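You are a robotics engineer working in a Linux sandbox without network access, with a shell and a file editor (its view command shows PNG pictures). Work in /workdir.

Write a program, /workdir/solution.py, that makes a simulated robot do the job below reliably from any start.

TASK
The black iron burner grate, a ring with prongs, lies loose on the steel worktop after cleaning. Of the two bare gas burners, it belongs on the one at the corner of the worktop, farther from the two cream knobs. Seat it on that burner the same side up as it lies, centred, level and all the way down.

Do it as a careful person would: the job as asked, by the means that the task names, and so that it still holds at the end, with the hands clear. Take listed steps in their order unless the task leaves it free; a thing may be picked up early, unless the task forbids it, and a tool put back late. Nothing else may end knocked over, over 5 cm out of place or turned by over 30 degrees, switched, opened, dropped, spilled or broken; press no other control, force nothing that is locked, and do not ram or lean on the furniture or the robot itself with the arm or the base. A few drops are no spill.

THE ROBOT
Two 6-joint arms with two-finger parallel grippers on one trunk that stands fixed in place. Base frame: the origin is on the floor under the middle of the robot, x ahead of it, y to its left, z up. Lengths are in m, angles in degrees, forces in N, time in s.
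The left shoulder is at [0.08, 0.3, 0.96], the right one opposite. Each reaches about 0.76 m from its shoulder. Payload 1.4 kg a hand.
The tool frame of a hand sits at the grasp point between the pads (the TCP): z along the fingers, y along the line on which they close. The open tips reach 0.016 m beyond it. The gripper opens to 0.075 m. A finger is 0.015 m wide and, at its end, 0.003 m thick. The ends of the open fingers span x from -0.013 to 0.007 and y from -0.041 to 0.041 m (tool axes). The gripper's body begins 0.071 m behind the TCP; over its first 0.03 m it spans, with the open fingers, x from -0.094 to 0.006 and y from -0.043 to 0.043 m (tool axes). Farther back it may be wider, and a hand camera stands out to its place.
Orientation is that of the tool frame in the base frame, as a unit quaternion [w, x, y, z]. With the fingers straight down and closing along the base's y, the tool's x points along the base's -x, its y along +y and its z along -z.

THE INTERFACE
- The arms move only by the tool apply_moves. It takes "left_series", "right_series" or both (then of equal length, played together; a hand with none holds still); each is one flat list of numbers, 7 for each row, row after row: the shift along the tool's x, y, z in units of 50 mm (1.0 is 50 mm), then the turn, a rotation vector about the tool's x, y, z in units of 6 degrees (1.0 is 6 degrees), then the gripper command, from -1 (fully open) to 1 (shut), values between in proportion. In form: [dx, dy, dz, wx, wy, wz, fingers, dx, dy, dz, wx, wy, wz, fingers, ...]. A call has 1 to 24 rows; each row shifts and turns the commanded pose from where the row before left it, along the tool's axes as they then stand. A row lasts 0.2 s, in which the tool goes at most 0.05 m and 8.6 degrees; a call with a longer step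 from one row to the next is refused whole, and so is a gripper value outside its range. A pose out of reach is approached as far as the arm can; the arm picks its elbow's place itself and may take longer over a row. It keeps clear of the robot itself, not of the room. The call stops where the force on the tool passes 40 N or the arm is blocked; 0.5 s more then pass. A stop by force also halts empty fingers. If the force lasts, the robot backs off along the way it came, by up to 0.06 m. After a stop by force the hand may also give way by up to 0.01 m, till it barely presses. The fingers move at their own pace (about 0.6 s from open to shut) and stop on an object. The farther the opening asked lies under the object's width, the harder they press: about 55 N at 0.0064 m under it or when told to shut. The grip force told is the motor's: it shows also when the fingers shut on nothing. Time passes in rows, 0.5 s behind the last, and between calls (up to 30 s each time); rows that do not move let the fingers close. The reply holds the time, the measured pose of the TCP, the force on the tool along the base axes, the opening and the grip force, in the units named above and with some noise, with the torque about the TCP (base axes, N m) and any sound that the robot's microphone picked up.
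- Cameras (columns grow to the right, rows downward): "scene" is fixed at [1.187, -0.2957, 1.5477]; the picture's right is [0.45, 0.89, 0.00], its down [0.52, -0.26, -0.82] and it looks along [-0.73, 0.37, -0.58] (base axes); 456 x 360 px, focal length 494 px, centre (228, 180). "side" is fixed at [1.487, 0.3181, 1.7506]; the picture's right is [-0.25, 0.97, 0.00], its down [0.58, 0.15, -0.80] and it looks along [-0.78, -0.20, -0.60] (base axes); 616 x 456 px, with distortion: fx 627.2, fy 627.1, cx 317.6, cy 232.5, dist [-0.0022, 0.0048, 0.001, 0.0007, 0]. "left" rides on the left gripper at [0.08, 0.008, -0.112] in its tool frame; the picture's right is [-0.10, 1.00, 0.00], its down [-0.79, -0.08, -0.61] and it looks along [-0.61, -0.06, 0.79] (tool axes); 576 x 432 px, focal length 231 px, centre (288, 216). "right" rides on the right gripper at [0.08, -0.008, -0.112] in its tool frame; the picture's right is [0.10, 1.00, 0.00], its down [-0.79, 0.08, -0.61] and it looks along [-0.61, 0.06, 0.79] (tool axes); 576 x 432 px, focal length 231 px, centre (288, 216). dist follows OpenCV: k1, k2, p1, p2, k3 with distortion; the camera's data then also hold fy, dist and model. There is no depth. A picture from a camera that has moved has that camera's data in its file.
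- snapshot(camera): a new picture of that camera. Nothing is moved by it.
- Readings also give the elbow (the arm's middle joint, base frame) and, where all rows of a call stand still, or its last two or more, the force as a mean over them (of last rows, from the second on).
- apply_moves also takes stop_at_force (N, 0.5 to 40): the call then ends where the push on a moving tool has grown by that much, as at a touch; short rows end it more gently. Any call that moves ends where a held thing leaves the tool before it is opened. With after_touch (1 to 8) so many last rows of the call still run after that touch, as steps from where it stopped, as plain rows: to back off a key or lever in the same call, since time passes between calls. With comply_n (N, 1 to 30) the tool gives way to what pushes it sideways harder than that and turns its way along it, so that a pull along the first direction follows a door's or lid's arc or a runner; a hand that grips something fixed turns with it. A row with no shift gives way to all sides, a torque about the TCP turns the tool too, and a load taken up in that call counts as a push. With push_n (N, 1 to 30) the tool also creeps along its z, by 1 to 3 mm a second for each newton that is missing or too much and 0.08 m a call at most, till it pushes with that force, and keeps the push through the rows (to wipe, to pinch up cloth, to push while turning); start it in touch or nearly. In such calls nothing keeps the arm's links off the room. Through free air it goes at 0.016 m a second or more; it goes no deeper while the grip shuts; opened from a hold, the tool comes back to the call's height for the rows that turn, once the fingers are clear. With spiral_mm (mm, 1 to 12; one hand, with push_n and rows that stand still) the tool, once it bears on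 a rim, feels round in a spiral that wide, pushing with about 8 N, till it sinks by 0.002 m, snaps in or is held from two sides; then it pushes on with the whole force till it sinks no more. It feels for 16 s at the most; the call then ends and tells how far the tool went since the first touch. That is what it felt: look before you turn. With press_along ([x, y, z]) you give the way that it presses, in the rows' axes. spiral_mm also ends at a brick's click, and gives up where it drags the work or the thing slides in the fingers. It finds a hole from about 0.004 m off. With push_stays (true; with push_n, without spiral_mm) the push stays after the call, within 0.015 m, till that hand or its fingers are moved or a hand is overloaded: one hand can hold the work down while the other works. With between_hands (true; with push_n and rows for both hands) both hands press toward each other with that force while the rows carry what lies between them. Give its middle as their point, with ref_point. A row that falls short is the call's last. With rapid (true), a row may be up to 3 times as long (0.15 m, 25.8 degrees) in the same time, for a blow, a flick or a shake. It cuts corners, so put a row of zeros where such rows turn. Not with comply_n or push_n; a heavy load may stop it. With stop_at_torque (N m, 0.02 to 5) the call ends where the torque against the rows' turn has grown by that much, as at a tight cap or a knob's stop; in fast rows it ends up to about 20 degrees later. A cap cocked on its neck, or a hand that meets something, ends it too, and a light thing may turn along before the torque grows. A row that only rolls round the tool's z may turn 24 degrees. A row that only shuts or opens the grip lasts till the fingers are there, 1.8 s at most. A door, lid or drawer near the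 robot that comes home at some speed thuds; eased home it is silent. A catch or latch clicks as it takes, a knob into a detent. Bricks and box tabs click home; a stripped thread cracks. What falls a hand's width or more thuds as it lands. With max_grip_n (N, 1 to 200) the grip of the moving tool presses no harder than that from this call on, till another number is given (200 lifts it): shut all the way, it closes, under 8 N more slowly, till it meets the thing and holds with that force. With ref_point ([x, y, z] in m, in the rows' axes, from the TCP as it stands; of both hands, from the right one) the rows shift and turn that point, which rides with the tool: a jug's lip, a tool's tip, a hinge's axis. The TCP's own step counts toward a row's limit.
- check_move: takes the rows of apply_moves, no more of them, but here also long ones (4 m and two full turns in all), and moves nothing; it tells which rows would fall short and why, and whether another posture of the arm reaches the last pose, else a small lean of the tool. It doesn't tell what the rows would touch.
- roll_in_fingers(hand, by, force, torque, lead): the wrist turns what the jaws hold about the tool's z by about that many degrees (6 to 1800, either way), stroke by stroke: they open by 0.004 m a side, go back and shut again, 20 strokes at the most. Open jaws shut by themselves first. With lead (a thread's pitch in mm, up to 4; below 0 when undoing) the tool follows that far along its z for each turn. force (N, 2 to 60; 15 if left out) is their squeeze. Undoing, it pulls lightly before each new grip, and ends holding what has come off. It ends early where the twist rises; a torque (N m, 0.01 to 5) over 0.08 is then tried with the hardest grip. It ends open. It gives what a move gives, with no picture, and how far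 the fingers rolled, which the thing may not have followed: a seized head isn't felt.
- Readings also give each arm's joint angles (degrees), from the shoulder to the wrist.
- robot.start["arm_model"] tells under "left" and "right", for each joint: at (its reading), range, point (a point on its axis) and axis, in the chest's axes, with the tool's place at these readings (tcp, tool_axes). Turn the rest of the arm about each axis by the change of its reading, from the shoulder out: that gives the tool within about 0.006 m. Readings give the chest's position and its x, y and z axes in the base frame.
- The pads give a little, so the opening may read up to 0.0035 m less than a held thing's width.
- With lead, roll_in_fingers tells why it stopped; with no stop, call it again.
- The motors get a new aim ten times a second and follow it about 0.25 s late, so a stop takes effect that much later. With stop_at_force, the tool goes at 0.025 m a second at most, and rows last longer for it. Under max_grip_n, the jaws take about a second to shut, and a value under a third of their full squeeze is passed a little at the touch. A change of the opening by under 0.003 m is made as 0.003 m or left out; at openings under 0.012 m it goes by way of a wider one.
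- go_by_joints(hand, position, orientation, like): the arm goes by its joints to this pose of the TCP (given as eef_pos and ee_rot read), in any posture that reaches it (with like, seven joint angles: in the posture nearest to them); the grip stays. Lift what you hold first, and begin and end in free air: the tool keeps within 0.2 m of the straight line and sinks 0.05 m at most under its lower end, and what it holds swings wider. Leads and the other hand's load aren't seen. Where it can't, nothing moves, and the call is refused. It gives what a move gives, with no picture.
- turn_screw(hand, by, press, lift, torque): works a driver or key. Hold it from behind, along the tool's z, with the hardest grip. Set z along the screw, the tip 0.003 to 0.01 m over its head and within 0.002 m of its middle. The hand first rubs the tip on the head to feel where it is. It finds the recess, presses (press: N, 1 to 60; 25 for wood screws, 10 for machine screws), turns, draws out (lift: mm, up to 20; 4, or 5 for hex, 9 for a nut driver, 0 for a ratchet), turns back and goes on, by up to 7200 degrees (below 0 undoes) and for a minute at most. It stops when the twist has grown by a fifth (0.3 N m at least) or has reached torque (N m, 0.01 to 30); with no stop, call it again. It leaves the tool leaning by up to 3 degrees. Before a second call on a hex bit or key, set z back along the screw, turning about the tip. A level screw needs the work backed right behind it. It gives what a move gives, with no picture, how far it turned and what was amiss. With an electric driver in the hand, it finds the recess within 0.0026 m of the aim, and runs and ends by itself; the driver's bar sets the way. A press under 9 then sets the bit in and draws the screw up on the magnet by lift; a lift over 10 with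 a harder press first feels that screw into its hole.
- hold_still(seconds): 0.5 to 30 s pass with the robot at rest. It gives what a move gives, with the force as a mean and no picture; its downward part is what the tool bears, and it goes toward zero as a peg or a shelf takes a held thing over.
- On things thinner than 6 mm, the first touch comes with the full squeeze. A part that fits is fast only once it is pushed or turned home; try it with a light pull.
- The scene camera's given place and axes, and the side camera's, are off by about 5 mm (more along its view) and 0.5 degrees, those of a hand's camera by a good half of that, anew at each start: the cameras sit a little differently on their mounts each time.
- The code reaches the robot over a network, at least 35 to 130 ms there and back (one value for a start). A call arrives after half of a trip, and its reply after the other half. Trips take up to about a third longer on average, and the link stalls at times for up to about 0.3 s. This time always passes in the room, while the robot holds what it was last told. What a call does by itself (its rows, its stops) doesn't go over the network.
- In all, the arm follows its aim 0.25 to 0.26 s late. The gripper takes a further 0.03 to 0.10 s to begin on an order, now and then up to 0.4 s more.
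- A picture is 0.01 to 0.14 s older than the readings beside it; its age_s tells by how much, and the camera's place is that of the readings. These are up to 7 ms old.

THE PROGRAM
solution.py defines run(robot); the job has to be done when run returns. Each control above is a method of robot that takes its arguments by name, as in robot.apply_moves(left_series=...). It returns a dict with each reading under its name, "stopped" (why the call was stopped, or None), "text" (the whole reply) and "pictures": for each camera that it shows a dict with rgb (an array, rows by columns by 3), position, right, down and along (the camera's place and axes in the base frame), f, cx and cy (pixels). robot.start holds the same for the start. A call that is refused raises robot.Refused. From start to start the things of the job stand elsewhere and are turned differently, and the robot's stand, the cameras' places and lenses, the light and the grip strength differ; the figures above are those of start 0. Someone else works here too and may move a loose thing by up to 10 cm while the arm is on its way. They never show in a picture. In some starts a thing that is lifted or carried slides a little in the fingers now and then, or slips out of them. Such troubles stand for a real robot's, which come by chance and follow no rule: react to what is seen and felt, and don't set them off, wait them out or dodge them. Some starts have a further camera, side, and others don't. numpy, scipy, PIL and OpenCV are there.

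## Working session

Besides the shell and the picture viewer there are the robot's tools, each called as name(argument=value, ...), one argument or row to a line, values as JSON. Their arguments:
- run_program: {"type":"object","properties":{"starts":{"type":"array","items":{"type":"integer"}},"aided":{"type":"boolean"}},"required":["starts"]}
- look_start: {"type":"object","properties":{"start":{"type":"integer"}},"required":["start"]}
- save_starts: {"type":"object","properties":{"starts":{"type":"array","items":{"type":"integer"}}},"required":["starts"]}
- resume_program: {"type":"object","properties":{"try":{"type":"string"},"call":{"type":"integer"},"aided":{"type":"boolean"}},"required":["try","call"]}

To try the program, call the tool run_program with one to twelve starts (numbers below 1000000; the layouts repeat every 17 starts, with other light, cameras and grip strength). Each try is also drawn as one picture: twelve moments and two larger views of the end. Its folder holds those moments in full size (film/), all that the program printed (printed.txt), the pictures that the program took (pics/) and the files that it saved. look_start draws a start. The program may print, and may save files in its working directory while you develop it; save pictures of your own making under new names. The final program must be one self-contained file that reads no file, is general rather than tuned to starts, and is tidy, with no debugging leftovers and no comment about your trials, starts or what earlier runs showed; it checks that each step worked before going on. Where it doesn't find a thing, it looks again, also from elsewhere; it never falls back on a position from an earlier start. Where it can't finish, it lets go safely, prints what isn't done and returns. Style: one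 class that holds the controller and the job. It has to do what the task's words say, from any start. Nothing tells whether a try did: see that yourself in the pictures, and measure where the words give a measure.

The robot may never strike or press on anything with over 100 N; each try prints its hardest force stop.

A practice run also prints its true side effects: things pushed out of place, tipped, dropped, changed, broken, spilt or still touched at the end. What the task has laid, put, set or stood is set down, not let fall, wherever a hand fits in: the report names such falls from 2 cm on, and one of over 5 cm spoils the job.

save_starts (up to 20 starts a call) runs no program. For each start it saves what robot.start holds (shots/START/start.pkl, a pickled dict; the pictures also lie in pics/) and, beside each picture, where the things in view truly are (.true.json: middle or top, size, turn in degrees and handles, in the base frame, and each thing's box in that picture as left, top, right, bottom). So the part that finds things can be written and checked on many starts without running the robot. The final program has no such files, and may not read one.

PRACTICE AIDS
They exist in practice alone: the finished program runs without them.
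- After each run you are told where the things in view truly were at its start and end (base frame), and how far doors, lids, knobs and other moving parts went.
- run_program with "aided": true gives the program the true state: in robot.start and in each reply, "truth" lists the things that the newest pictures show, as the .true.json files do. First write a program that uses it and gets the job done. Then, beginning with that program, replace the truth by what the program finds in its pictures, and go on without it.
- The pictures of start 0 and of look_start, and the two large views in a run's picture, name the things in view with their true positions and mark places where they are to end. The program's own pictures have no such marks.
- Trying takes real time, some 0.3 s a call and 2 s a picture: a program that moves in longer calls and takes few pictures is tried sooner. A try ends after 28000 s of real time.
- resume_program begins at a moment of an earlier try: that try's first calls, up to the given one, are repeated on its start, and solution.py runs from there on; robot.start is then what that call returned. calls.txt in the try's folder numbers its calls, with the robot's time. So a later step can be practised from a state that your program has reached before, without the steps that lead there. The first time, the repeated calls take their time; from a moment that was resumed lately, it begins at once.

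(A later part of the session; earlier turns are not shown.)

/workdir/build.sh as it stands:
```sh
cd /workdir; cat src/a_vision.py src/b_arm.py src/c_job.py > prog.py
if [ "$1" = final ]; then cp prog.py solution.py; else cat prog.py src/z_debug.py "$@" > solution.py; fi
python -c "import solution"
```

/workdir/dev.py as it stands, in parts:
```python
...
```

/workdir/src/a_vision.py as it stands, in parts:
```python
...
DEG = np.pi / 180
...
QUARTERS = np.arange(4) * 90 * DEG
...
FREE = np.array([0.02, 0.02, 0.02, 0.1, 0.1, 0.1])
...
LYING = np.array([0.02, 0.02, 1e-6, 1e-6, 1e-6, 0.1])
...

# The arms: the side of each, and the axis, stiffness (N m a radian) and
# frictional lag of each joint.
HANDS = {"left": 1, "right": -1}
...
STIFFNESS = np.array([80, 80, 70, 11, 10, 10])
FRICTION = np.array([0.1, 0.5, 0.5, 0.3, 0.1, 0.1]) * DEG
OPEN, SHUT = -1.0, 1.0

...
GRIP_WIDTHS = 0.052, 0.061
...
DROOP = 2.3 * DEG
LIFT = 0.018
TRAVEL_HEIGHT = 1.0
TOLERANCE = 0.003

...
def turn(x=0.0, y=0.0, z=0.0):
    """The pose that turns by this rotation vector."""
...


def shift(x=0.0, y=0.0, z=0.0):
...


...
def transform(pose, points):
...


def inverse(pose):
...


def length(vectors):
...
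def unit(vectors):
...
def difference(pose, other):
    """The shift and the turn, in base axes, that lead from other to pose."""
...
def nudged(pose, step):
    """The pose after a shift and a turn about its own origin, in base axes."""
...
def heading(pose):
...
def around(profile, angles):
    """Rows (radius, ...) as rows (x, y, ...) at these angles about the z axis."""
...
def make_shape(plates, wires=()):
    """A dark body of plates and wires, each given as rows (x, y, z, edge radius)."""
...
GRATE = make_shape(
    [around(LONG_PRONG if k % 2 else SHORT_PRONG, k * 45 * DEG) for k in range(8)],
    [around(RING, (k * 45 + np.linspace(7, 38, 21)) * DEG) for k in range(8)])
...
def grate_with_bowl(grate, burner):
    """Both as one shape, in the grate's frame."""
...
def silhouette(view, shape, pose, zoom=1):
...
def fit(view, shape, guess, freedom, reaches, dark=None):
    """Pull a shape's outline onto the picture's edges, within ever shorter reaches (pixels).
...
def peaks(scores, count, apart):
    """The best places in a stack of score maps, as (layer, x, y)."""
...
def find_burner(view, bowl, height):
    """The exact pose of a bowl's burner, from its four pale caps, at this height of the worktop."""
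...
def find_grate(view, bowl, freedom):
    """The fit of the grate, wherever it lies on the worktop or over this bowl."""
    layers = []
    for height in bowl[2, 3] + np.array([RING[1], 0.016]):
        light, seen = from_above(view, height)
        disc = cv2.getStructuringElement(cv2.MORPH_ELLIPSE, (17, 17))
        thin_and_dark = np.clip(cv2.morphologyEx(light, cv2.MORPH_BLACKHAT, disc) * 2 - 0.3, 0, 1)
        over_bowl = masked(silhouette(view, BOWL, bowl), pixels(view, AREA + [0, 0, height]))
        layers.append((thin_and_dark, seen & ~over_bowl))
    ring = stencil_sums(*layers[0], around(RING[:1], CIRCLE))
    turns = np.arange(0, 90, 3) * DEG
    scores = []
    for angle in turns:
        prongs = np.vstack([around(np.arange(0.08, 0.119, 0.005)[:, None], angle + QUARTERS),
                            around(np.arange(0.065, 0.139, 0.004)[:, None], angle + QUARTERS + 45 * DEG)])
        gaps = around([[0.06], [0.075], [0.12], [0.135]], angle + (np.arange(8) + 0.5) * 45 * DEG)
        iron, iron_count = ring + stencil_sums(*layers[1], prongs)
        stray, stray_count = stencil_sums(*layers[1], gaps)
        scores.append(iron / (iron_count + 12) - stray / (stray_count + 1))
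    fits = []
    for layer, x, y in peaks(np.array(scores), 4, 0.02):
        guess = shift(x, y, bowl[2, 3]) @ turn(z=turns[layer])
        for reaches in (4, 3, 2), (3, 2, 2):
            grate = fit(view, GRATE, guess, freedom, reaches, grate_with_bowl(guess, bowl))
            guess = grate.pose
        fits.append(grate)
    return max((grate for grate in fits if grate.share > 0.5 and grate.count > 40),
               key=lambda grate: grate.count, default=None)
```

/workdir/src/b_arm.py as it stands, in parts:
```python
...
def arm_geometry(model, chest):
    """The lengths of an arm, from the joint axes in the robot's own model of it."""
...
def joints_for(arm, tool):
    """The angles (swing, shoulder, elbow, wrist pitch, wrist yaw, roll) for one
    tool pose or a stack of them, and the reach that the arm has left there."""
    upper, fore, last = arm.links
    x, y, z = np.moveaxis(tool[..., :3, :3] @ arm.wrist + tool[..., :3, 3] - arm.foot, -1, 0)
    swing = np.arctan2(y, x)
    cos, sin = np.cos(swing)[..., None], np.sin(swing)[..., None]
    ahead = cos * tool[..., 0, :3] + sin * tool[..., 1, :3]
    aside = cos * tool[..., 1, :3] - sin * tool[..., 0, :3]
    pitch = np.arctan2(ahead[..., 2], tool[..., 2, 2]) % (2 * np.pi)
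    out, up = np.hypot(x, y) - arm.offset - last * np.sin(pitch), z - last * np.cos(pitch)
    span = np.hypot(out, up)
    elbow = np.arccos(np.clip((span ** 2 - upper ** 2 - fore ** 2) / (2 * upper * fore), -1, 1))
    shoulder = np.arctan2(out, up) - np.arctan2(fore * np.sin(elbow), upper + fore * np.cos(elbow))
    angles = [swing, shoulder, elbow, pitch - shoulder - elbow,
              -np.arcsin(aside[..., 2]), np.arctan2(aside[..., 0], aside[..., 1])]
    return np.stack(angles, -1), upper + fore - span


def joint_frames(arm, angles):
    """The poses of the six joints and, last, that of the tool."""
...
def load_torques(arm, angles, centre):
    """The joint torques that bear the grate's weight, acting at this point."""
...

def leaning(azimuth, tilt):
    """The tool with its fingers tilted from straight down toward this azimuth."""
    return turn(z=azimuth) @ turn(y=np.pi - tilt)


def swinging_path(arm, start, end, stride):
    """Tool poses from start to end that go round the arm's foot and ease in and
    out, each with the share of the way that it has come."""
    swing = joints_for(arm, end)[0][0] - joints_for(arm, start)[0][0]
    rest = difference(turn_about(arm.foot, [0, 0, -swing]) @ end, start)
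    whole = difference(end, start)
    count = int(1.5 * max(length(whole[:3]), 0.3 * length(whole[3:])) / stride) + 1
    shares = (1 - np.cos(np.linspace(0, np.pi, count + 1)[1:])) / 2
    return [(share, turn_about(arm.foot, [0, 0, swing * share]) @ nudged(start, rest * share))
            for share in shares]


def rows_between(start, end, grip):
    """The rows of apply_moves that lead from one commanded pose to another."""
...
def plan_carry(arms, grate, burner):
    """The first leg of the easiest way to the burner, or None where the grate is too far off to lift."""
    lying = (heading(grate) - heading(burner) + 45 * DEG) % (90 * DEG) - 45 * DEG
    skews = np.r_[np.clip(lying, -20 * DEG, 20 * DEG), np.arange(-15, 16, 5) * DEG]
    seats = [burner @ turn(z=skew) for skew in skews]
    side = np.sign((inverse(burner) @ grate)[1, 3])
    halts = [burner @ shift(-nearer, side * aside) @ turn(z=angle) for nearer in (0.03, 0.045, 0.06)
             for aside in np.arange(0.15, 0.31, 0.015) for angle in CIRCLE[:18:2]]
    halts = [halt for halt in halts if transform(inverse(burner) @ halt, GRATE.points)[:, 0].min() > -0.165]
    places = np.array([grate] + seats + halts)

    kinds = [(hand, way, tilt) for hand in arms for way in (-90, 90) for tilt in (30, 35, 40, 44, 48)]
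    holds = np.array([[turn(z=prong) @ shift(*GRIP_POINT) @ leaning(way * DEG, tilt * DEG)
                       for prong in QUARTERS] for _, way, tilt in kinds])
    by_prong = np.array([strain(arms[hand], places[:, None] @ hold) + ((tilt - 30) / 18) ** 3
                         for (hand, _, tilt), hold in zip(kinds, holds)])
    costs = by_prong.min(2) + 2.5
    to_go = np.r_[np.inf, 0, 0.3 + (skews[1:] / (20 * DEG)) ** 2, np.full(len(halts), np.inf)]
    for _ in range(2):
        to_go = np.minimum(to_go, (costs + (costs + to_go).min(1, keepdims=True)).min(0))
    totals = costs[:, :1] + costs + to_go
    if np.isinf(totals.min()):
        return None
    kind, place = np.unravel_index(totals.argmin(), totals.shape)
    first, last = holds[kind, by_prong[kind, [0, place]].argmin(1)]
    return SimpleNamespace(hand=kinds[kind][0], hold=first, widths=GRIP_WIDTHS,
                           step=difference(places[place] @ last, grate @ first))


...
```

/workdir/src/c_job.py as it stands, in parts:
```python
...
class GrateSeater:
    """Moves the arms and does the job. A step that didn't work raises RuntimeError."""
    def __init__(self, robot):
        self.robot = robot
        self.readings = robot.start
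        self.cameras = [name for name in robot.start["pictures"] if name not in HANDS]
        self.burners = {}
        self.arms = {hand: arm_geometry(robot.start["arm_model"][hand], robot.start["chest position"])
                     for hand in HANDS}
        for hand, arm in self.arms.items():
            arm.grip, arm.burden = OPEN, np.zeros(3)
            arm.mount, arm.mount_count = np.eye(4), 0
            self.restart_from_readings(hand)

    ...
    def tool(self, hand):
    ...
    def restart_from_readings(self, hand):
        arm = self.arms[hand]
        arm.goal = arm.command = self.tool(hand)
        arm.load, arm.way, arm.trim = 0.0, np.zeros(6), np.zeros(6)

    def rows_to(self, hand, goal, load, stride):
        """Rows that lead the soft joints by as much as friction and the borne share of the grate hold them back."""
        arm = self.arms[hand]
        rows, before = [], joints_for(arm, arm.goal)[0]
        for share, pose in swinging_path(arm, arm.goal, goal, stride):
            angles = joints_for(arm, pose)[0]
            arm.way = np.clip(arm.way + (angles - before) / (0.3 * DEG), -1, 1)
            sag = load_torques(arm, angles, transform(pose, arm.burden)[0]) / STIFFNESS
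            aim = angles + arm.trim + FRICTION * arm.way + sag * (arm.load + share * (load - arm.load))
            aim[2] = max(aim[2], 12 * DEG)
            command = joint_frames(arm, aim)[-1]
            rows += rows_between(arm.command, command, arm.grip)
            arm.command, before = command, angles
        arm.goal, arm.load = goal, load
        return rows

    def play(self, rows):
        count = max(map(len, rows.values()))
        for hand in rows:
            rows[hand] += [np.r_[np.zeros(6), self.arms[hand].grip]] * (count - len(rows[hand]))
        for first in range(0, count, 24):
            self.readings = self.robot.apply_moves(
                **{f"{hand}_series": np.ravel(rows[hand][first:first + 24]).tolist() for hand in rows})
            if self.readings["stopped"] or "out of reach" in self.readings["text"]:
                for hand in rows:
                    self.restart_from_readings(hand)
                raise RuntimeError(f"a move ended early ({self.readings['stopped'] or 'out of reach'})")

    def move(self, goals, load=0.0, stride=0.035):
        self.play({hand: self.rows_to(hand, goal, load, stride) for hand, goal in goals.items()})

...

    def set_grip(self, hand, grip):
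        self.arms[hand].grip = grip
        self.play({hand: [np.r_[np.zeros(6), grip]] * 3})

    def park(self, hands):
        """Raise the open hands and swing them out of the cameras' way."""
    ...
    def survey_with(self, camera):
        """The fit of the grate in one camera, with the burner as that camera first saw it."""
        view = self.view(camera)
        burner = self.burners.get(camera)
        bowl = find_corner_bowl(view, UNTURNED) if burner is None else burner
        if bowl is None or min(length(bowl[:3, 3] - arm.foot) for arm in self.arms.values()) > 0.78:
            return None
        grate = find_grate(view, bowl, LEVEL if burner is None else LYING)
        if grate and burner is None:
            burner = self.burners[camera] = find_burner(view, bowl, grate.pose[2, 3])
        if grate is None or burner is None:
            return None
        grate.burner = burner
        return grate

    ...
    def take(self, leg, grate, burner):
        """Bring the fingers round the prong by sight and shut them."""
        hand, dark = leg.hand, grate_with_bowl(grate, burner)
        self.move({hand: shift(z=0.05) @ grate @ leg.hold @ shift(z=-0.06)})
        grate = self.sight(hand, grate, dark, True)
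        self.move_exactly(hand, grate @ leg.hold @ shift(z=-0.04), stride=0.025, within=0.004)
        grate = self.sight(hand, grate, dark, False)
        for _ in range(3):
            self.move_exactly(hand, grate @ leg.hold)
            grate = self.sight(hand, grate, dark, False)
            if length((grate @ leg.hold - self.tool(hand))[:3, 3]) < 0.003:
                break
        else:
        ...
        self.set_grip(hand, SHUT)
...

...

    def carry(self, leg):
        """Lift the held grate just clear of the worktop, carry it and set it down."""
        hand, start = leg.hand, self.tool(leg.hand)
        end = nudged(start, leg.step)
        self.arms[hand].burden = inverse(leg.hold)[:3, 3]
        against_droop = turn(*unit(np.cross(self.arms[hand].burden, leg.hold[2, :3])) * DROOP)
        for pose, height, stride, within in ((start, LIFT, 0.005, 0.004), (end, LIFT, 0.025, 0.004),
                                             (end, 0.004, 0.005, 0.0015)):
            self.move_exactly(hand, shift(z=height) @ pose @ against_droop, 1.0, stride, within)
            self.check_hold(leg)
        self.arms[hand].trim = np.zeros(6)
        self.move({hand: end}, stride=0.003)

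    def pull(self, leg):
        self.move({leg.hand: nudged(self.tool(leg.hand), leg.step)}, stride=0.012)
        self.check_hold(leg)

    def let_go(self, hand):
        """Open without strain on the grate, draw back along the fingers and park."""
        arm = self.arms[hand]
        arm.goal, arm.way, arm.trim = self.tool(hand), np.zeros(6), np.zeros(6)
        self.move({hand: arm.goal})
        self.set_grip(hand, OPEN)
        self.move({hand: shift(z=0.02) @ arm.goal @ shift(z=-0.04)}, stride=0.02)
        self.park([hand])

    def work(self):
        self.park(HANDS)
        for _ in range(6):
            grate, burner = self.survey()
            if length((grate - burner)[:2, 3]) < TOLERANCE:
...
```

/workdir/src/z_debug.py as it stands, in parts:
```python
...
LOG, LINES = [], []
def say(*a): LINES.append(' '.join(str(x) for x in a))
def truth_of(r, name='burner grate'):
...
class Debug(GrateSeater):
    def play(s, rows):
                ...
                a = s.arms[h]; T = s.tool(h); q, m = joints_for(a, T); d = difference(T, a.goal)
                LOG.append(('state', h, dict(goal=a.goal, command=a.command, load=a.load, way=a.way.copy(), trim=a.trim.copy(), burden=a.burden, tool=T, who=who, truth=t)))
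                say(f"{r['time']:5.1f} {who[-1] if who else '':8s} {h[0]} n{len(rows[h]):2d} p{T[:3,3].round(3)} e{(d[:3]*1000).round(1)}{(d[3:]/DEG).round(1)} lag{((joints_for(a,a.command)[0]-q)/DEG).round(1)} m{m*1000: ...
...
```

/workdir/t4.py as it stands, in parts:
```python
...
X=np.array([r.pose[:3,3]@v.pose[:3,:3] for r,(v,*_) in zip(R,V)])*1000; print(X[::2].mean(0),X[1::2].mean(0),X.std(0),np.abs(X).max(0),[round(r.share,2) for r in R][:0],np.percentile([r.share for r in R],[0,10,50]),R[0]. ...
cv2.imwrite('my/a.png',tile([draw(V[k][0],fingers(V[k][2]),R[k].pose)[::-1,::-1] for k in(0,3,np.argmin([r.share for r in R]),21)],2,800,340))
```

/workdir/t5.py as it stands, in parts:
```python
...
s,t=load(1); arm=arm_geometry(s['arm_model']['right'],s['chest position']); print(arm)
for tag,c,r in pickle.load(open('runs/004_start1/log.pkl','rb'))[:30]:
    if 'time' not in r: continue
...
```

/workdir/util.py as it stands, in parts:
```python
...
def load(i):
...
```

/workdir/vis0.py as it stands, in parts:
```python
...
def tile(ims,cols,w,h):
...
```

```bash
cd /workdir; cat > t6.py <<'E'
from dev import *
import glob
def plot(series,w=420,h=300,xr=2.5,yr=2.0,title=''):
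    im=np.full((h,w,3),255,np.uint8); P=lambda x,y:(int(w/2+x/xr*w/2),int(h/2-y/yr*h/2))
    for g in np.arange(-3,3.1,0.5): 
        c=(0,0,0) if g==0 else (225,225,225); cv2.line(im,P(g,-9),P(g,9),c); cv2.line(im,P(-9,g),P(9,g),c)
    for (X,Y),c in zip(series,[(255,0,0),(0,160,0),(0,0,255),(200,0,200),(0,160,200),(120,120,0)]):
        for x,y in zip(X,Y): cv2.circle(im,P(x,y),2,c,-1)
    cv2.putText(im,title,(5,15),0,0.5,(0,0,0)); return im
S=[]
for f in sorted(glob.glob(sys.argv[1])):
    log=pickle.load(open(f+'/log.pkl','rb')); s=log[0][2]
    for h in HANDS:
        arm=arm_geometry(s['arm_model'][h],s['chest position']); prev=None; X=[];Y=[]
        for k,a,o in log:
            if k!='state' or a!=h: continue
            q=joints_for(arm,o['tool'])[0]; c=joints_for(arm,o['command'])[0]
            if prev is not None and np.allclose(prev[1]['goal'],o['goal']) and o['who'][-1]=='take': X.append((c-prev[0])/DEG); Y.append((q-prev[0])/DEG)
            prev=q,o
        S.append((np.array(X).reshape(-1,6),np.array(Y).reshape(-1,6)))
cv2.imwrite('my/a.png',tile([plot([(X[:,j],Y[:,j]) for X,Y in S],title=str(j)) for j in range(6)],3,420,300))
E
python t6.py 'runs/005*'
```

```text
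(no output)
```

View /workdir/my/a.png

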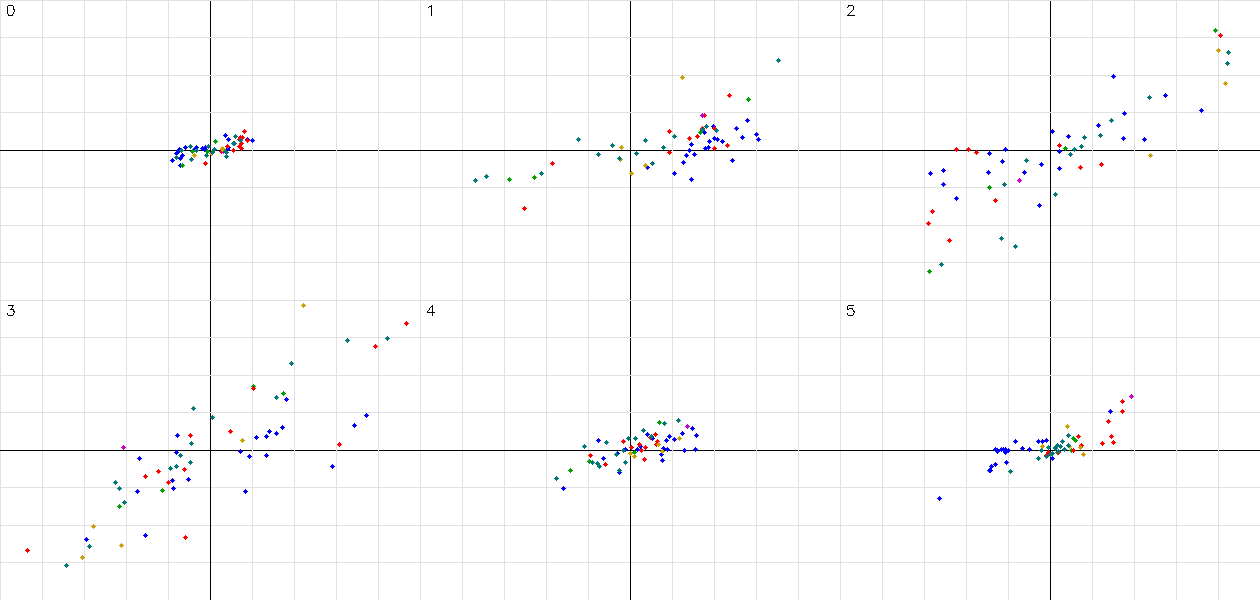

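```bash
cd /workdir; cat > x1.py <<'E'
FRICTION[:] = 0
def run(robot):
    s = GrateSeater(robot); s.park(HANDS); h='left'; out=[]
    T = shift(0.62,0.2,0.98) @ leaning(0,44*DEG)
    s.move({h: shift(-0.03,0,0.04)@T}); s.move({h:T},stride=0.01)
    for ax in (2,0,1):
        v=np.eye(3)[ax]; o=[]
        for d in (-2,-4,-2,0,2,4,6,8,10,12,14,12,10,8,6,4,2,0):
            if ax<2: d*=0.5
            s.move({h:shift(*v*d/1000)@T}); o.append(f"{d:g}:{difference(s.tool(h),T)[ax]*1000:.1f}")
        out.append('xyz'[ax]+' '+' '.join(o))
    for stride in (0.025,0.012,0.006):
        o=[]
        for v in (T@shift(z=-0.04),shift(-0.02,0,0.05)@T,shift(z=-0.02)@T,shift(y=0.05)@T):
            s.move({h:v},stride=0.012); s.move({h:T},stride=stride); e=(difference(s.tool(h),T)[:3]*1000).round(1); s.move({h:T})
            o.append(f"{e}>{difference(s.tool(h),T)[2]*1000:.1f}")
        out.append(f"{stride} "+' '.join(o))
    print('\n'.join(out))
E
bash build.sh x1.py
```

```text
(no output)
```

run_program(
  starts=[0,5,10,3],
  aided=true,
)

```text
start 0: the program ran to its end; ended at 110 s after 95 calls; force stops 0; side effects: none; picture: runs/006_start0/film.png
truly, at the start (base frame, m): burner grate middle [0.615, -0.113, 0.922], turned -146.0 degrees; right burner's grate seat top [0.629, 0.207, 0.91], turned -180.0 degrees; drip bowl middle [0.629, 0.207, 0.893], turned -180.0 degrees
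truly, at the end (base frame, m): burner grate middle [0.615, -0.113, 0.922], turned -146.0 degrees; right burner's grate seat top [0.629, 0.207, 0.91], turned -180.0 degrees; drip bowl middle [0.629, 0.207, 0.893], turned -180.0 degrees; drip bowl middle [0.913, 0.207, 0.893], turned -180.0 degrees; tongs middle [0.965, -0.04, 0.925], turned -176.0 degrees
z -2:2.1 -4:2.8 -2:2.6 0:3.3 2:4.3 4:7.1 6:9.1 8:10.1 10:10.3 12:13.5 14:16.2 12:16.2 10:16.2 8:14.5 6:10.9 4:7.0 2:6.4 0:3.3
x -1:-0.7 -2:-1.7 -1:-1.7 0:-1.6 1:-1.3 2:-0.5 3:-0.5 4:2.5 5:4.1 6:5.2 7:6.7 6:6.6 5:6.5 4:4.9 3:4.9 2:3.0 1:1.2 0:0.7
y -1:-1.2 -2:-1.0 -1:-0.7 0:-0.5 1:-0.2 2:0.5 3:0.7 4:2.6 5:3.1 6:4.9 7:5.3 6:5.2 5:4.8 4:3.1 3:3.5 2:2.9 1:2.4 0:2.1
0.025 [-4.7 -1.1 -0.4]>-0.3 [-0.8 -1.6  6.5]>6.4 [ 0.2 -1.5  2.6]>2.5 [0.3 0.9 6.4]>6.5
0.012 [-3.7 -0.7  2.1]>2.0 [-1.4 -1.5  5.6]>5.8 [-0.4 -1.5  3.2]>3.2 [-0.2  1.8  3.3]>3.5
0.006 [-3.3 -1.6  2.6]>2.6 [-1.8 -1.9  5.9]>5.9 [-1.1 -1.6  0.2]>0.7 [-1.2  2.5  3. ]>3.0

start 5: the program ran to its end; ended at 115 s after 95 calls; force stops 0; side effects: none; picture: runs/006_start5/film.png
truly, at the start (base frame, m): burner grate middle [0.678, -0.224, 0.922], turned -165.0 degrees; right burner's grate seat top [0.679, 0.107, 0.91], turned -180.0 degrees; oven temperature dial middle [0.661, 0.22, 0.726], turned to 0.0 degrees (shut 0.0, open 260.0); drip bowl middle [0.679, 0.107, 0.893], turned -180.0 degrees
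truly, at the end (base frame, m): burner grate middle [0.678, -0.224, 0.922], turned -165.0 degrees; right burner's grate seat top [0.679, 0.107, 0.91], turned -180.0 degrees; drip bowl middle [0.679, 0.107, 0.893], turned -180.0 degrees; oven temperature dial middle [0.661, 0.22, 0.726], turned to 0.0 degrees (shut 0.0, open 260.0); drip bowl middle [0.963, 0.107, 0.893], turned -180.0 degrees
truly, parts that move: oven temperature dial turns from 0 (shut) to 260 (open) degrees: 0 at the start, 0 to 0 on the way, 0 at the end
z -2:3.3 -4:3.2 -2:2.4 0:3.2 2:4.3 4:7.0 6:9.8 8:11.5 10:12.4 12:14.6 14:15.8 12:15.7 10:15.8 8:14.6 6:11.1 4:9.5 2:6.2 0:5.2
x -1:-0.8 -2:-1.6 -1:-1.5 0:-1.4 1:0.0 2:0.1 3:1.7 4:4.3 5:4.9 6:5.8 7:6.6 6:6.6 5:6.5 4:6.2 3:4.0 2:3.4 1:2.5 0:0.4
y -1:-1.9 -2:-1.5 -1:-0.9 0:-0.4 1:0.1 2:0.3 3:1.4 4:3.0 5:3.0 6:4.7 7:6.0 6:5.6 5:5.0 4:4.6 3:3.5 2:4.2 1:3.0 0:2.8
0.025 [-4.2 -0.7  0.5]>0.6 [-0.5 -1.6  8.5]>8.4 [-0.6 -1.   1.7]>1.6 [0.  0.2 4.9]>5.1
0.012 [-4.3 -0.5  2.3]>2.4 [-1.1 -1.4  8.7]>8.5 [-1.1 -1.1  2.2]>2.3 [0.  0.7 3.1]>3.3
0.006 [-3.7 -1.   2.4]>2.4 [-1.2 -1.4  7.5]>7.5 [-1.2 -0.7  0.7]>0.7 [-0.2  2.3  3.5]>3.5

start 10: the program ran to its end; ended at 110 s after 95 calls; force stops 0; side effects: none; picture: runs/006_start10/film.png
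truly, at the start (base frame, m): burner grate middle [0.576, -0.171, 0.922], turned -77.0 degrees; right burner's grate seat top [0.629, 0.057, 0.91], turned -180.0 degrees; drip bowl middle [0.629, 0.057, 0.893], turned -180.0 degrees
truly, at the end (base frame, m): burner grate middle [0.576, -0.171, 0.922], turned -77.0 degrees; right burner's grate seat top [0.629, 0.057, 0.91], turned -180.0 degrees; drip bowl middle [0.629, 0.057, 0.893], turned -180.0 degrees; drip bowl middle [0.913, 0.057, 0.893], turned -180.0 degrees
z -2:0.5 -4:2.1 -2:2.0 0:2.0 2:3.2 4:4.8 6:7.7 8:10.7 10:14.3 12:14.5 14:17.8 12:17.9 10:17.7 8:15.3 6:11.6 4:9.0 2:6.0 0:5.0
x -1:0.4 -2:-1.1 -1:-1.3 0:-1.2 1:-1.2 2:-0.8 3:1.8 4:3.6 5:3.8 6:5.6 7:7.3 6:7.3 5:5.0 4:3.9 3:3.4 2:2.5 1:1.4 0:0.0
y -1:-1.4 -2:-1.8 -1:-2.1 0:-1.0 1:0.0 2:0.2 3:0.9 4:2.4 5:2.7 6:2.7 7:5.1 6:4.7 5:4.7 4:4.4 3:3.0 2:2.8 1:1.9 0:1.6
0.025 [-4.  -2.   1.4]>1.6 [-1.4 -1.7  8. ]>8.0 [-1.4 -1.6  0.2]>0.5 [ 0.2 -0.5  3.8]>4.0
0.012 [-4.7 -1.3  1.9]>1.9 [-2.2 -1.6  6.5]>6.3 [-0.5 -1.8  3.4]>3.4 [0.1 1.  3.3]>3.4
0.006 [-3.6 -1.5  1.1]>1.4 [-0.2 -1.5  7.5]>7.5 [-0.6 -1.2  1.2]>1.3 [-0.6  2.   3.7]>3.7

start 3: the program ran to its end; ended at 112 s after 95 calls; force stops 0; side effects: none; picture: runs/006_start3/film.png
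truly, at the start (base frame, m): burner grate middle [0.572, -0.08, 0.922], turned -176.0 degrees; right burner's grate seat top [0.629, 0.157, 0.91], turned -180.0 degrees; oven temperature dial middle [0.611, 0.27, 0.726], turned to 0.0 degrees (shut 0.0, open 260.0); drip bowl middle [0.629, 0.157, 0.893], turned -180.0 degrees
truly, at the end (base frame, m): burner grate middle [0.572, -0.08, 0.922], turned -176.0 degrees; right burner's grate seat top [0.629, 0.157, 0.91], turned -180.0 degrees; drip bowl middle [0.629, 0.157, 0.893], turned -180.0 degrees; oven temperature dial middle [0.611, 0.27, 0.726], turned to 0.0 degrees (shut 0.0, open 260.0); drip bowl middle [0.913, 0.157, 0.893], turned -180.0 degrees
truly, parts that move: oven temperature dial turns from 0 (shut) to 260 (open) degrees: 0 at the start, 0 to 0 on the way, 0 at the end
z -2:3.5 -4:3.4 -2:3.5 0:2.7 2:4.1 4:7.7 6:8.8 8:9.7 10:13.5 12:14.7 14:18.1 12:18.3 10:16.5 8:14.4 6:12.1 4:8.9 2:5.5 0:1.7
x -1:-0.7 -2:-1.4 -1:-1.5 0:-1.6 1:-0.9 2:1.0 3:2.1 4:2.2 5:3.9 6:4.9 7:6.3 6:6.1 5:6.1 4:6.2 3:4.3 2:2.2 1:1.2 0:-0.5
y -1:-1.0 -2:-2.1 -1:-1.1 0:-0.6 1:0.1 2:0.4 3:1.2 4:1.9 5:3.0 6:3.6 7:5.3 6:5.2 5:4.9 4:4.5 3:3.8 2:2.6 1:2.2 0:1.8
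0.025 [-2.3 -0.5  1.1]>1.3 [-0.2 -1.6  6.3]>6.3 [ 0.3 -1.   2. ]>2.1 [0.6 0.7 4.3]>4.3
0.012 [-3.3 -1.1  2.1]>2.2 [-1.1 -1.8  8.2]>8.2 [ 0.2 -1.4  3.4]>3.5 [0.3 1.5 1.9]>2.0
0.006 [-4.1 -1.   1.5]>1.5 [-1.5 -1.   6.2]>6.2 [-0.6 -1.4  2.5]>2.6 [0.1 0.7 3.2]>3.1
```

```bash
cd /workdir; python - <<'E'
s=open('src/a_vision.py').read()
s=s.replace('''# The arms: the side of each, and the axis, stiffness (N m a radian) and
# frictional lag of each joint.''','''# The arms: the side of each, and the axis and stiffness (N m a radian) of each joint.''')
s=s.replace('''FRICTION = np.array([0.1, 0.5, 0.5, 0.3, 0.1, 0.1]) * DEG
''','')
open('src/a_vision.py','w').write(s)
s=open('src/c_job.py').read()
s=s.replace('''        arm.load, arm.way, arm.trim = 0.0, np.zeros(6), np.zeros(6)
''','''        arm.load, arm.trim = 0.0, np.zeros(6)
''')
a=s.index('    def rows_to'); b=s.index('    def play')
s=s[:a]+'''    def rows_to(self, hand, goal, load, trim, stride):
        """Rows that lead the soft joints by as much as the borne share of the grate makes them sag."""
        arm, rows = self.arms[hand], []
        for share, pose in swinging_path(arm, arm.goal, goal, stride, 6 * abs(load - arm.load)):
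            angles = joints_for(arm, nudged(pose, arm.trim + share * (trim - arm.trim)))[0]
            sag = load_torques(arm, angles, transform(pose, arm.burden)[0]) / STIFFNESS
            command = joint_frames(arm, angles + sag * (arm.load + share * (load - arm.load)))[-1]
            rows += rows_between(arm.command, command, arm.grip)
            arm.command = command
        arm.goal, arm.load, arm.trim = goal, load, trim
        return rows

'''+s[b:]
a=s.index('    def move(self'); b=s.index('    def set_grip')
s=s[:a]+'''    def move(self, goals, load=0.0, trim=np.zeros(6), stride=0.045):
        self.play({hand: self.rows_to(hand, goal, load, trim, stride) for hand, goal in goals.items()})

    def move_exactly(self, hand, goal, within, load=0.0, stride=0.015, weights=ANY_ERROR):
        """Move, then trim the command until the readings agree with the goal."""
        trim = self.arms[hand].trim
        for _ in range(5):
            self.move({hand: goal}, load, trim, stride)
            error = difference(goal, self.tool(hand))
            if length(error * weights) < within:
                return
            trim = np.clip(trim + error * (weights > 0), -MOST_TRIM, MOST_TRIM)

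'''+s[b:]
s=s.replace('shift(z=-0.04), stride=0.025, within=0.004)','shift(z=-0.04), 0.005, stride=0.025)')
s=s.replace('self.move_exactly(hand, grate @ leg.hold)','self.move_exactly(hand, grate @ leg.hold, 0.002)')
a=s.index('    def carry'); b=s.index('    def pull')
s=s[:a]+'''    def carry(self, leg):
        """Lift the held grate just clear of the worktop, carry it and set it down."""
        hand, start = leg.hand, self.tool(leg.hand)
        end = nudged(start, leg.step)
        self.arms[hand].burden = inverse(leg.hold)[:3, 3]
        against_droop = turn(*unit(np.cross(self.arms[hand].burden, leg.hold[2, :3])) * DROOP)
        for pose in start, end:
            self.move_exactly(hand, shift(z=LIFT) @ pose @ against_droop, 0.005, 1.0, 0.025)
            self.check_hold(leg)
        for _ in range(4):
            self.move_exactly(hand, shift(z=0.002) @ end @ against_droop, 0.0015, 1.0, 0.005, LEVEL_ERROR)
            self.move({hand: shift(z=-0.004) @ end})
            self.check_hold(leg)
            offset = self.offset_in_hand(hand, leg.seat) if leg.seat is not None else np.zeros(2)
            if length(offset) < 0.6 * TOLERANCE:
                break
            end = shift(*-offset) @ end

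    def offset_in_hand(self, hand, seat):
        """How far the held grate lies from the burner's middle, as far as the fixed cameras see past the arm."""
        offsets = []
        for camera, burner in self.burners.items():
            view = self.view(camera)
            view.hidden |= silhouette(view, arm_shape(self.arms[hand], self.tool(hand)), np.eye(4))
            grate = find_grate_near(view, shift(*burner[:3, 3]) @ turn(z=seat), burner)
            if grate:
                offsets.append((grate.pose - burner)[:2, 3])
        return np.mean(offsets, 0) if offsets else np.zeros(2)

'''+s[b:]
s=s.replace('''        arm.goal, arm.way, arm.trim = self.tool(hand), np.zeros(6), np.zeros(6)
        self.move({hand: arm.goal})
''','''        self.move({hand: self.tool(hand)})
''')
s=s.replace('''        self.move({hand: shift(z=0.02) @ arm.goal @ shift(z=-0.04)}, stride=0.02)''','''        self.move({hand: shift(z=0.01) @ arm.goal @ shift(z=-0.06)}, stride=0.025)''')
s=s.replace('''            burner = self.burners[camera] = find_burner(view, bowl, grate.pose[2, 3])
        if grate is None or burner is None:
            return None
        grate.burner = burner
''','''            burner = find_burner(view, bowl, grate.pose[2, 3])
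        if grate is None or burner is None:
            return None
        grate.burner = self.burners[camera] = burner
''')
open('src/c_job.py','w').write(s)

s=open('src/b_arm.py').read()
s=s.replace('''def swinging_path(arm, start, end, stride):''','''def swinging_path(arm, start, end, stride, least):''')
s=s.replace('''    count = int(1.5 * max(length(whole[:3]), 0.3 * length(whole[3:])) / stride) + 1
''','''    count = int(max(1.6 * length(whole[:3]) / stride, 0.5 * length(whole[3:]) / stride, least)) + 1
''')
s=s.replace('''(2 * upper * fore), -1, 1))''','''(2 * upper * fore), -1, 0.965))''')
s=s.replace('''widths=GRIP_WIDTHS,
''','''widths=GRIP_WIDTHS, seat=heading(places[place]) if place <= len(seats) else None,
''')
s=s.replace('''def leaning(''','''def arm_shape(arm, tool):
    """A body of balls that is a little fuller than the arm and its gripper."""
    joints = [frame[:3, 3] for frame in joint_frames(arm, joints_for(arm, tool)[0])[1:5]]
    gripper = np.array([[-0.044, 0, -0.095, 0.062], [-0.02, 0, -0.035, 0.048], [0, 0, -0.01, 0.036]])
    gripper[:, :3] = transform(tool, gripper[:, :3])
    return make_shape([], [np.vstack([np.c_[joints, np.full(4, 0.048)], gripper])])


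def leaning(''')
open('src/b_arm.py','w').write(s)

s=open('src/a_vision.py').read()
s=s.replace('''OPEN, SHUT''','''MOST_TRIM = np.repeat([0.025, 4 * DEG], 3)
ANY_ERROR = np.array([1, 1, 1, 0.05, 0.05, 0.05])
LEVEL_ERROR = np.array([1, 1, 0, 0, 0, 0.05])
OPEN, SHUT''')
s=s.replace('TOLERANCE = 0.003','TOLERANCE = 0.004')
a=s.index('    fits = []\n    for layer, x, y in peaks(np.array(scores), 4')
s=s[:a]+'''    return best_grate(view, bowl, freedom, [shift(x, y, bowl[2, 3]) @ turn(z=turns[layer])
                                            for layer, x, y in peaks(np.array(scores), 4, 0.02)])


def find_grate_near(view, guess, burner):
    spots = np.vstack([np.zeros(2), around([0.007], QUARTERS)])
    return best_grate(view, burner, LYING, [shift(*spot) @ guess for spot in spots])


def best_grate(view, bowl, freedom, guesses):
    fits = []
    for guess in guesses:
        for reaches in (4, 3, 2), (3, 2, 2):
            grate = fit(view, GRATE, guess, freedom, reaches, grate_with_bowl(guess, bowl))
            guess = grate.pose
        fits.append(grate)
    return max((grate for grate in fits if grate.share > 0.5 and grate.count > 40),
               key=lambda grate: grate.count, default=None)
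'''
open('src/a_vision.py','w').write(s)

s=open('src/z_debug.py').read()
s=s.replace("way=a.way.copy(), ","")
s=s.replace('''def run(robot):''','''    def offset_in_hand(s, hand, seat):
        o = super().offset_in_hand(hand, seat); t = truth_of(LOG[-1][2]) or truth_of(s.readings); b = truth_of(LOG[0][2], "right burner's grate seat")
        say('  inhand', (o*1000).round(1), NEAR, f"true{((np.array(t['centre'])-b['top'])[:2]*1000).round()}" if t and b else ''); NEAR.clear(); return o
    def check_hold(s, leg):
        super().check_hold(leg); t = truth_of(s.readings)
        if TILTS and t and s.arms[leg.hand].load:
            G = shift(*np.array(t['centre'])-[0,0,.012]) @ turn(z=t['yaw']*DEG); T = s.tool(leg.hand); inward = unit((T@inverse(leg.hold)-T)[:3,3]*[1,1,0]); fwd = unit(T[:3,2]*[1,1,0]); o=[]
            for c, B in s.burners.items():
                v = s.view(c); v.hidden |= silhouette(v, arm_shape(s.arms[leg.hand], T), np.eye(4)); g = shift(*B[:3,3]-truth_of(LOG[0][2], "right burner's grate seat")['top'])@G
                f = fit(v, GRATE, g, FREE*[1,1,.05,1,1,1], (4,4,3,3,2,2), grate_with_bowl(g,B)); o.append(f"{(-f.pose[:3,2]@inward/DEG):.1f},{(-f.pose[:3,2]@fwd/DEG):.1f} n{f.count}")
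            n=(T@inverse(leg.hold))[:3,2]
            say('  rise inward,fwd', o, f"read {-n@inward/DEG:.1f},{-n@fwd/DEG:.1f}", t['tilt'], t['foot_top_z'])
TILTS = True; NEAR = []; _near = find_grate_near
def find_grate_near(v, g, b):
    o = _near(v, g, b); NEAR.append(o and f"{((o.pose-b)[:2,3]*1000).round(1)} sh{o.share:.2f} n{o.count} d{o.doubt*1000:.1f}"); return o
def run(robot):''')
open('src/z_debug.py','w').write(s)
E
bash build.sh
```

```text
(no output)
```

run_program(
  starts=[0,5,10,3],
  aided=true,
)

```text
start 0: the program ran to its end; ended at 90 s after 67 calls; force stops 0; side effects: none; picture: runs/007_start0/film.png
truly, at the start (base frame, m): burner grate middle [0.615, -0.113, 0.922], turned -146.0 degrees; right burner's grate seat top [0.629, 0.207, 0.91], turned -180.0 degrees; drip bowl middle [0.629, 0.207, 0.893], turned -180.0 degrees
truly, at the end (base frame, m): burner grate middle [0.629, 0.207, 0.92], turned -98.0 degrees; right burner's grate seat top [0.629, 0.207, 0.91], turned -180.0 degrees
The grate is seated.

start 5: the program ran to its end; ended at 110 s after 85 calls; force stops 0; side effects: none; picture: runs/007_start5/film.png
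truly, at the start (base frame, m): burner grate middle [0.678, -0.224, 0.922], turned -165.0 degrees; right burner's grate seat top [0.679, 0.107, 0.91], turned -180.0 degrees; oven temperature dial middle [0.661, 0.22, 0.726], turned to 0.0 degrees (shut 0.0, open 260.0); drip bowl middle [0.679, 0.107, 0.893], turned -180.0 degrees
truly, at the end (base frame, m): burner grate middle [0.678, 0.105, 0.92], turned -89.0 degrees; right burner's grate seat top [0.679, 0.107, 0.91], turned -180.0 degrees
truly, parts that move: oven temperature dial turns from 0 (shut) to 260 (open) degrees: 0 at the start, 0 to 0 on the way, 0 at the end
The grate is seated.

start 10: the program ran to its end; ended at 55 s after 41 calls; force stops 0; side effects: none; picture: runs/007_start10/film.png
truly, at the start (base frame, m): burner grate middle [0.576, -0.171, 0.922], turned -77.0 degrees; right burner's grate seat top [0.629, 0.057, 0.91], turned -180.0 degrees; drip bowl middle [0.629, 0.057, 0.893], turned -180.0 degrees
truly, at the end (base frame, m): burner grate middle [0.627, 0.059, 0.92], turned -89.0 degrees; right burner's grate seat top [0.629, 0.057, 0.91], turned -180.0 degrees
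The grate is seated.

start 3: the program ran to its end; ended at 136 s after 108 calls; force stops 0; side effects: none; picture: runs/007_start3/film.png
truly, at the start (base frame, m): burner grate middle [0.572, -0.08, 0.922], turned -176.0 degrees; right burner's grate seat top [0.629, 0.157, 0.91], turned -180.0 degrees; oven temperature dial middle [0.611, 0.27, 0.726], turned to 0.0 degrees (shut 0.0, open 260.0); drip bowl middle [0.629, 0.157, 0.893], turned -180.0 degrees
truly, at the end (base frame, m): burner grate middle [0.63, 0.159, 0.92], turned -177.0 degrees; right burner's grate seat top [0.629, 0.157, 0.91], turned -180.0 degrees
truly, parts that move: oven temperature dial turns from 0 (shut) to 260 (open) degrees: 0 at the start, 0 to 0 on the way, 0 at the end
Starting over: a move ended early (stopped in row 9 (left hand): the held thing left the tool; the commanded pose is now the measured one).
Starting over: the fingers didn't get round the prong.
The grate is seated.
```

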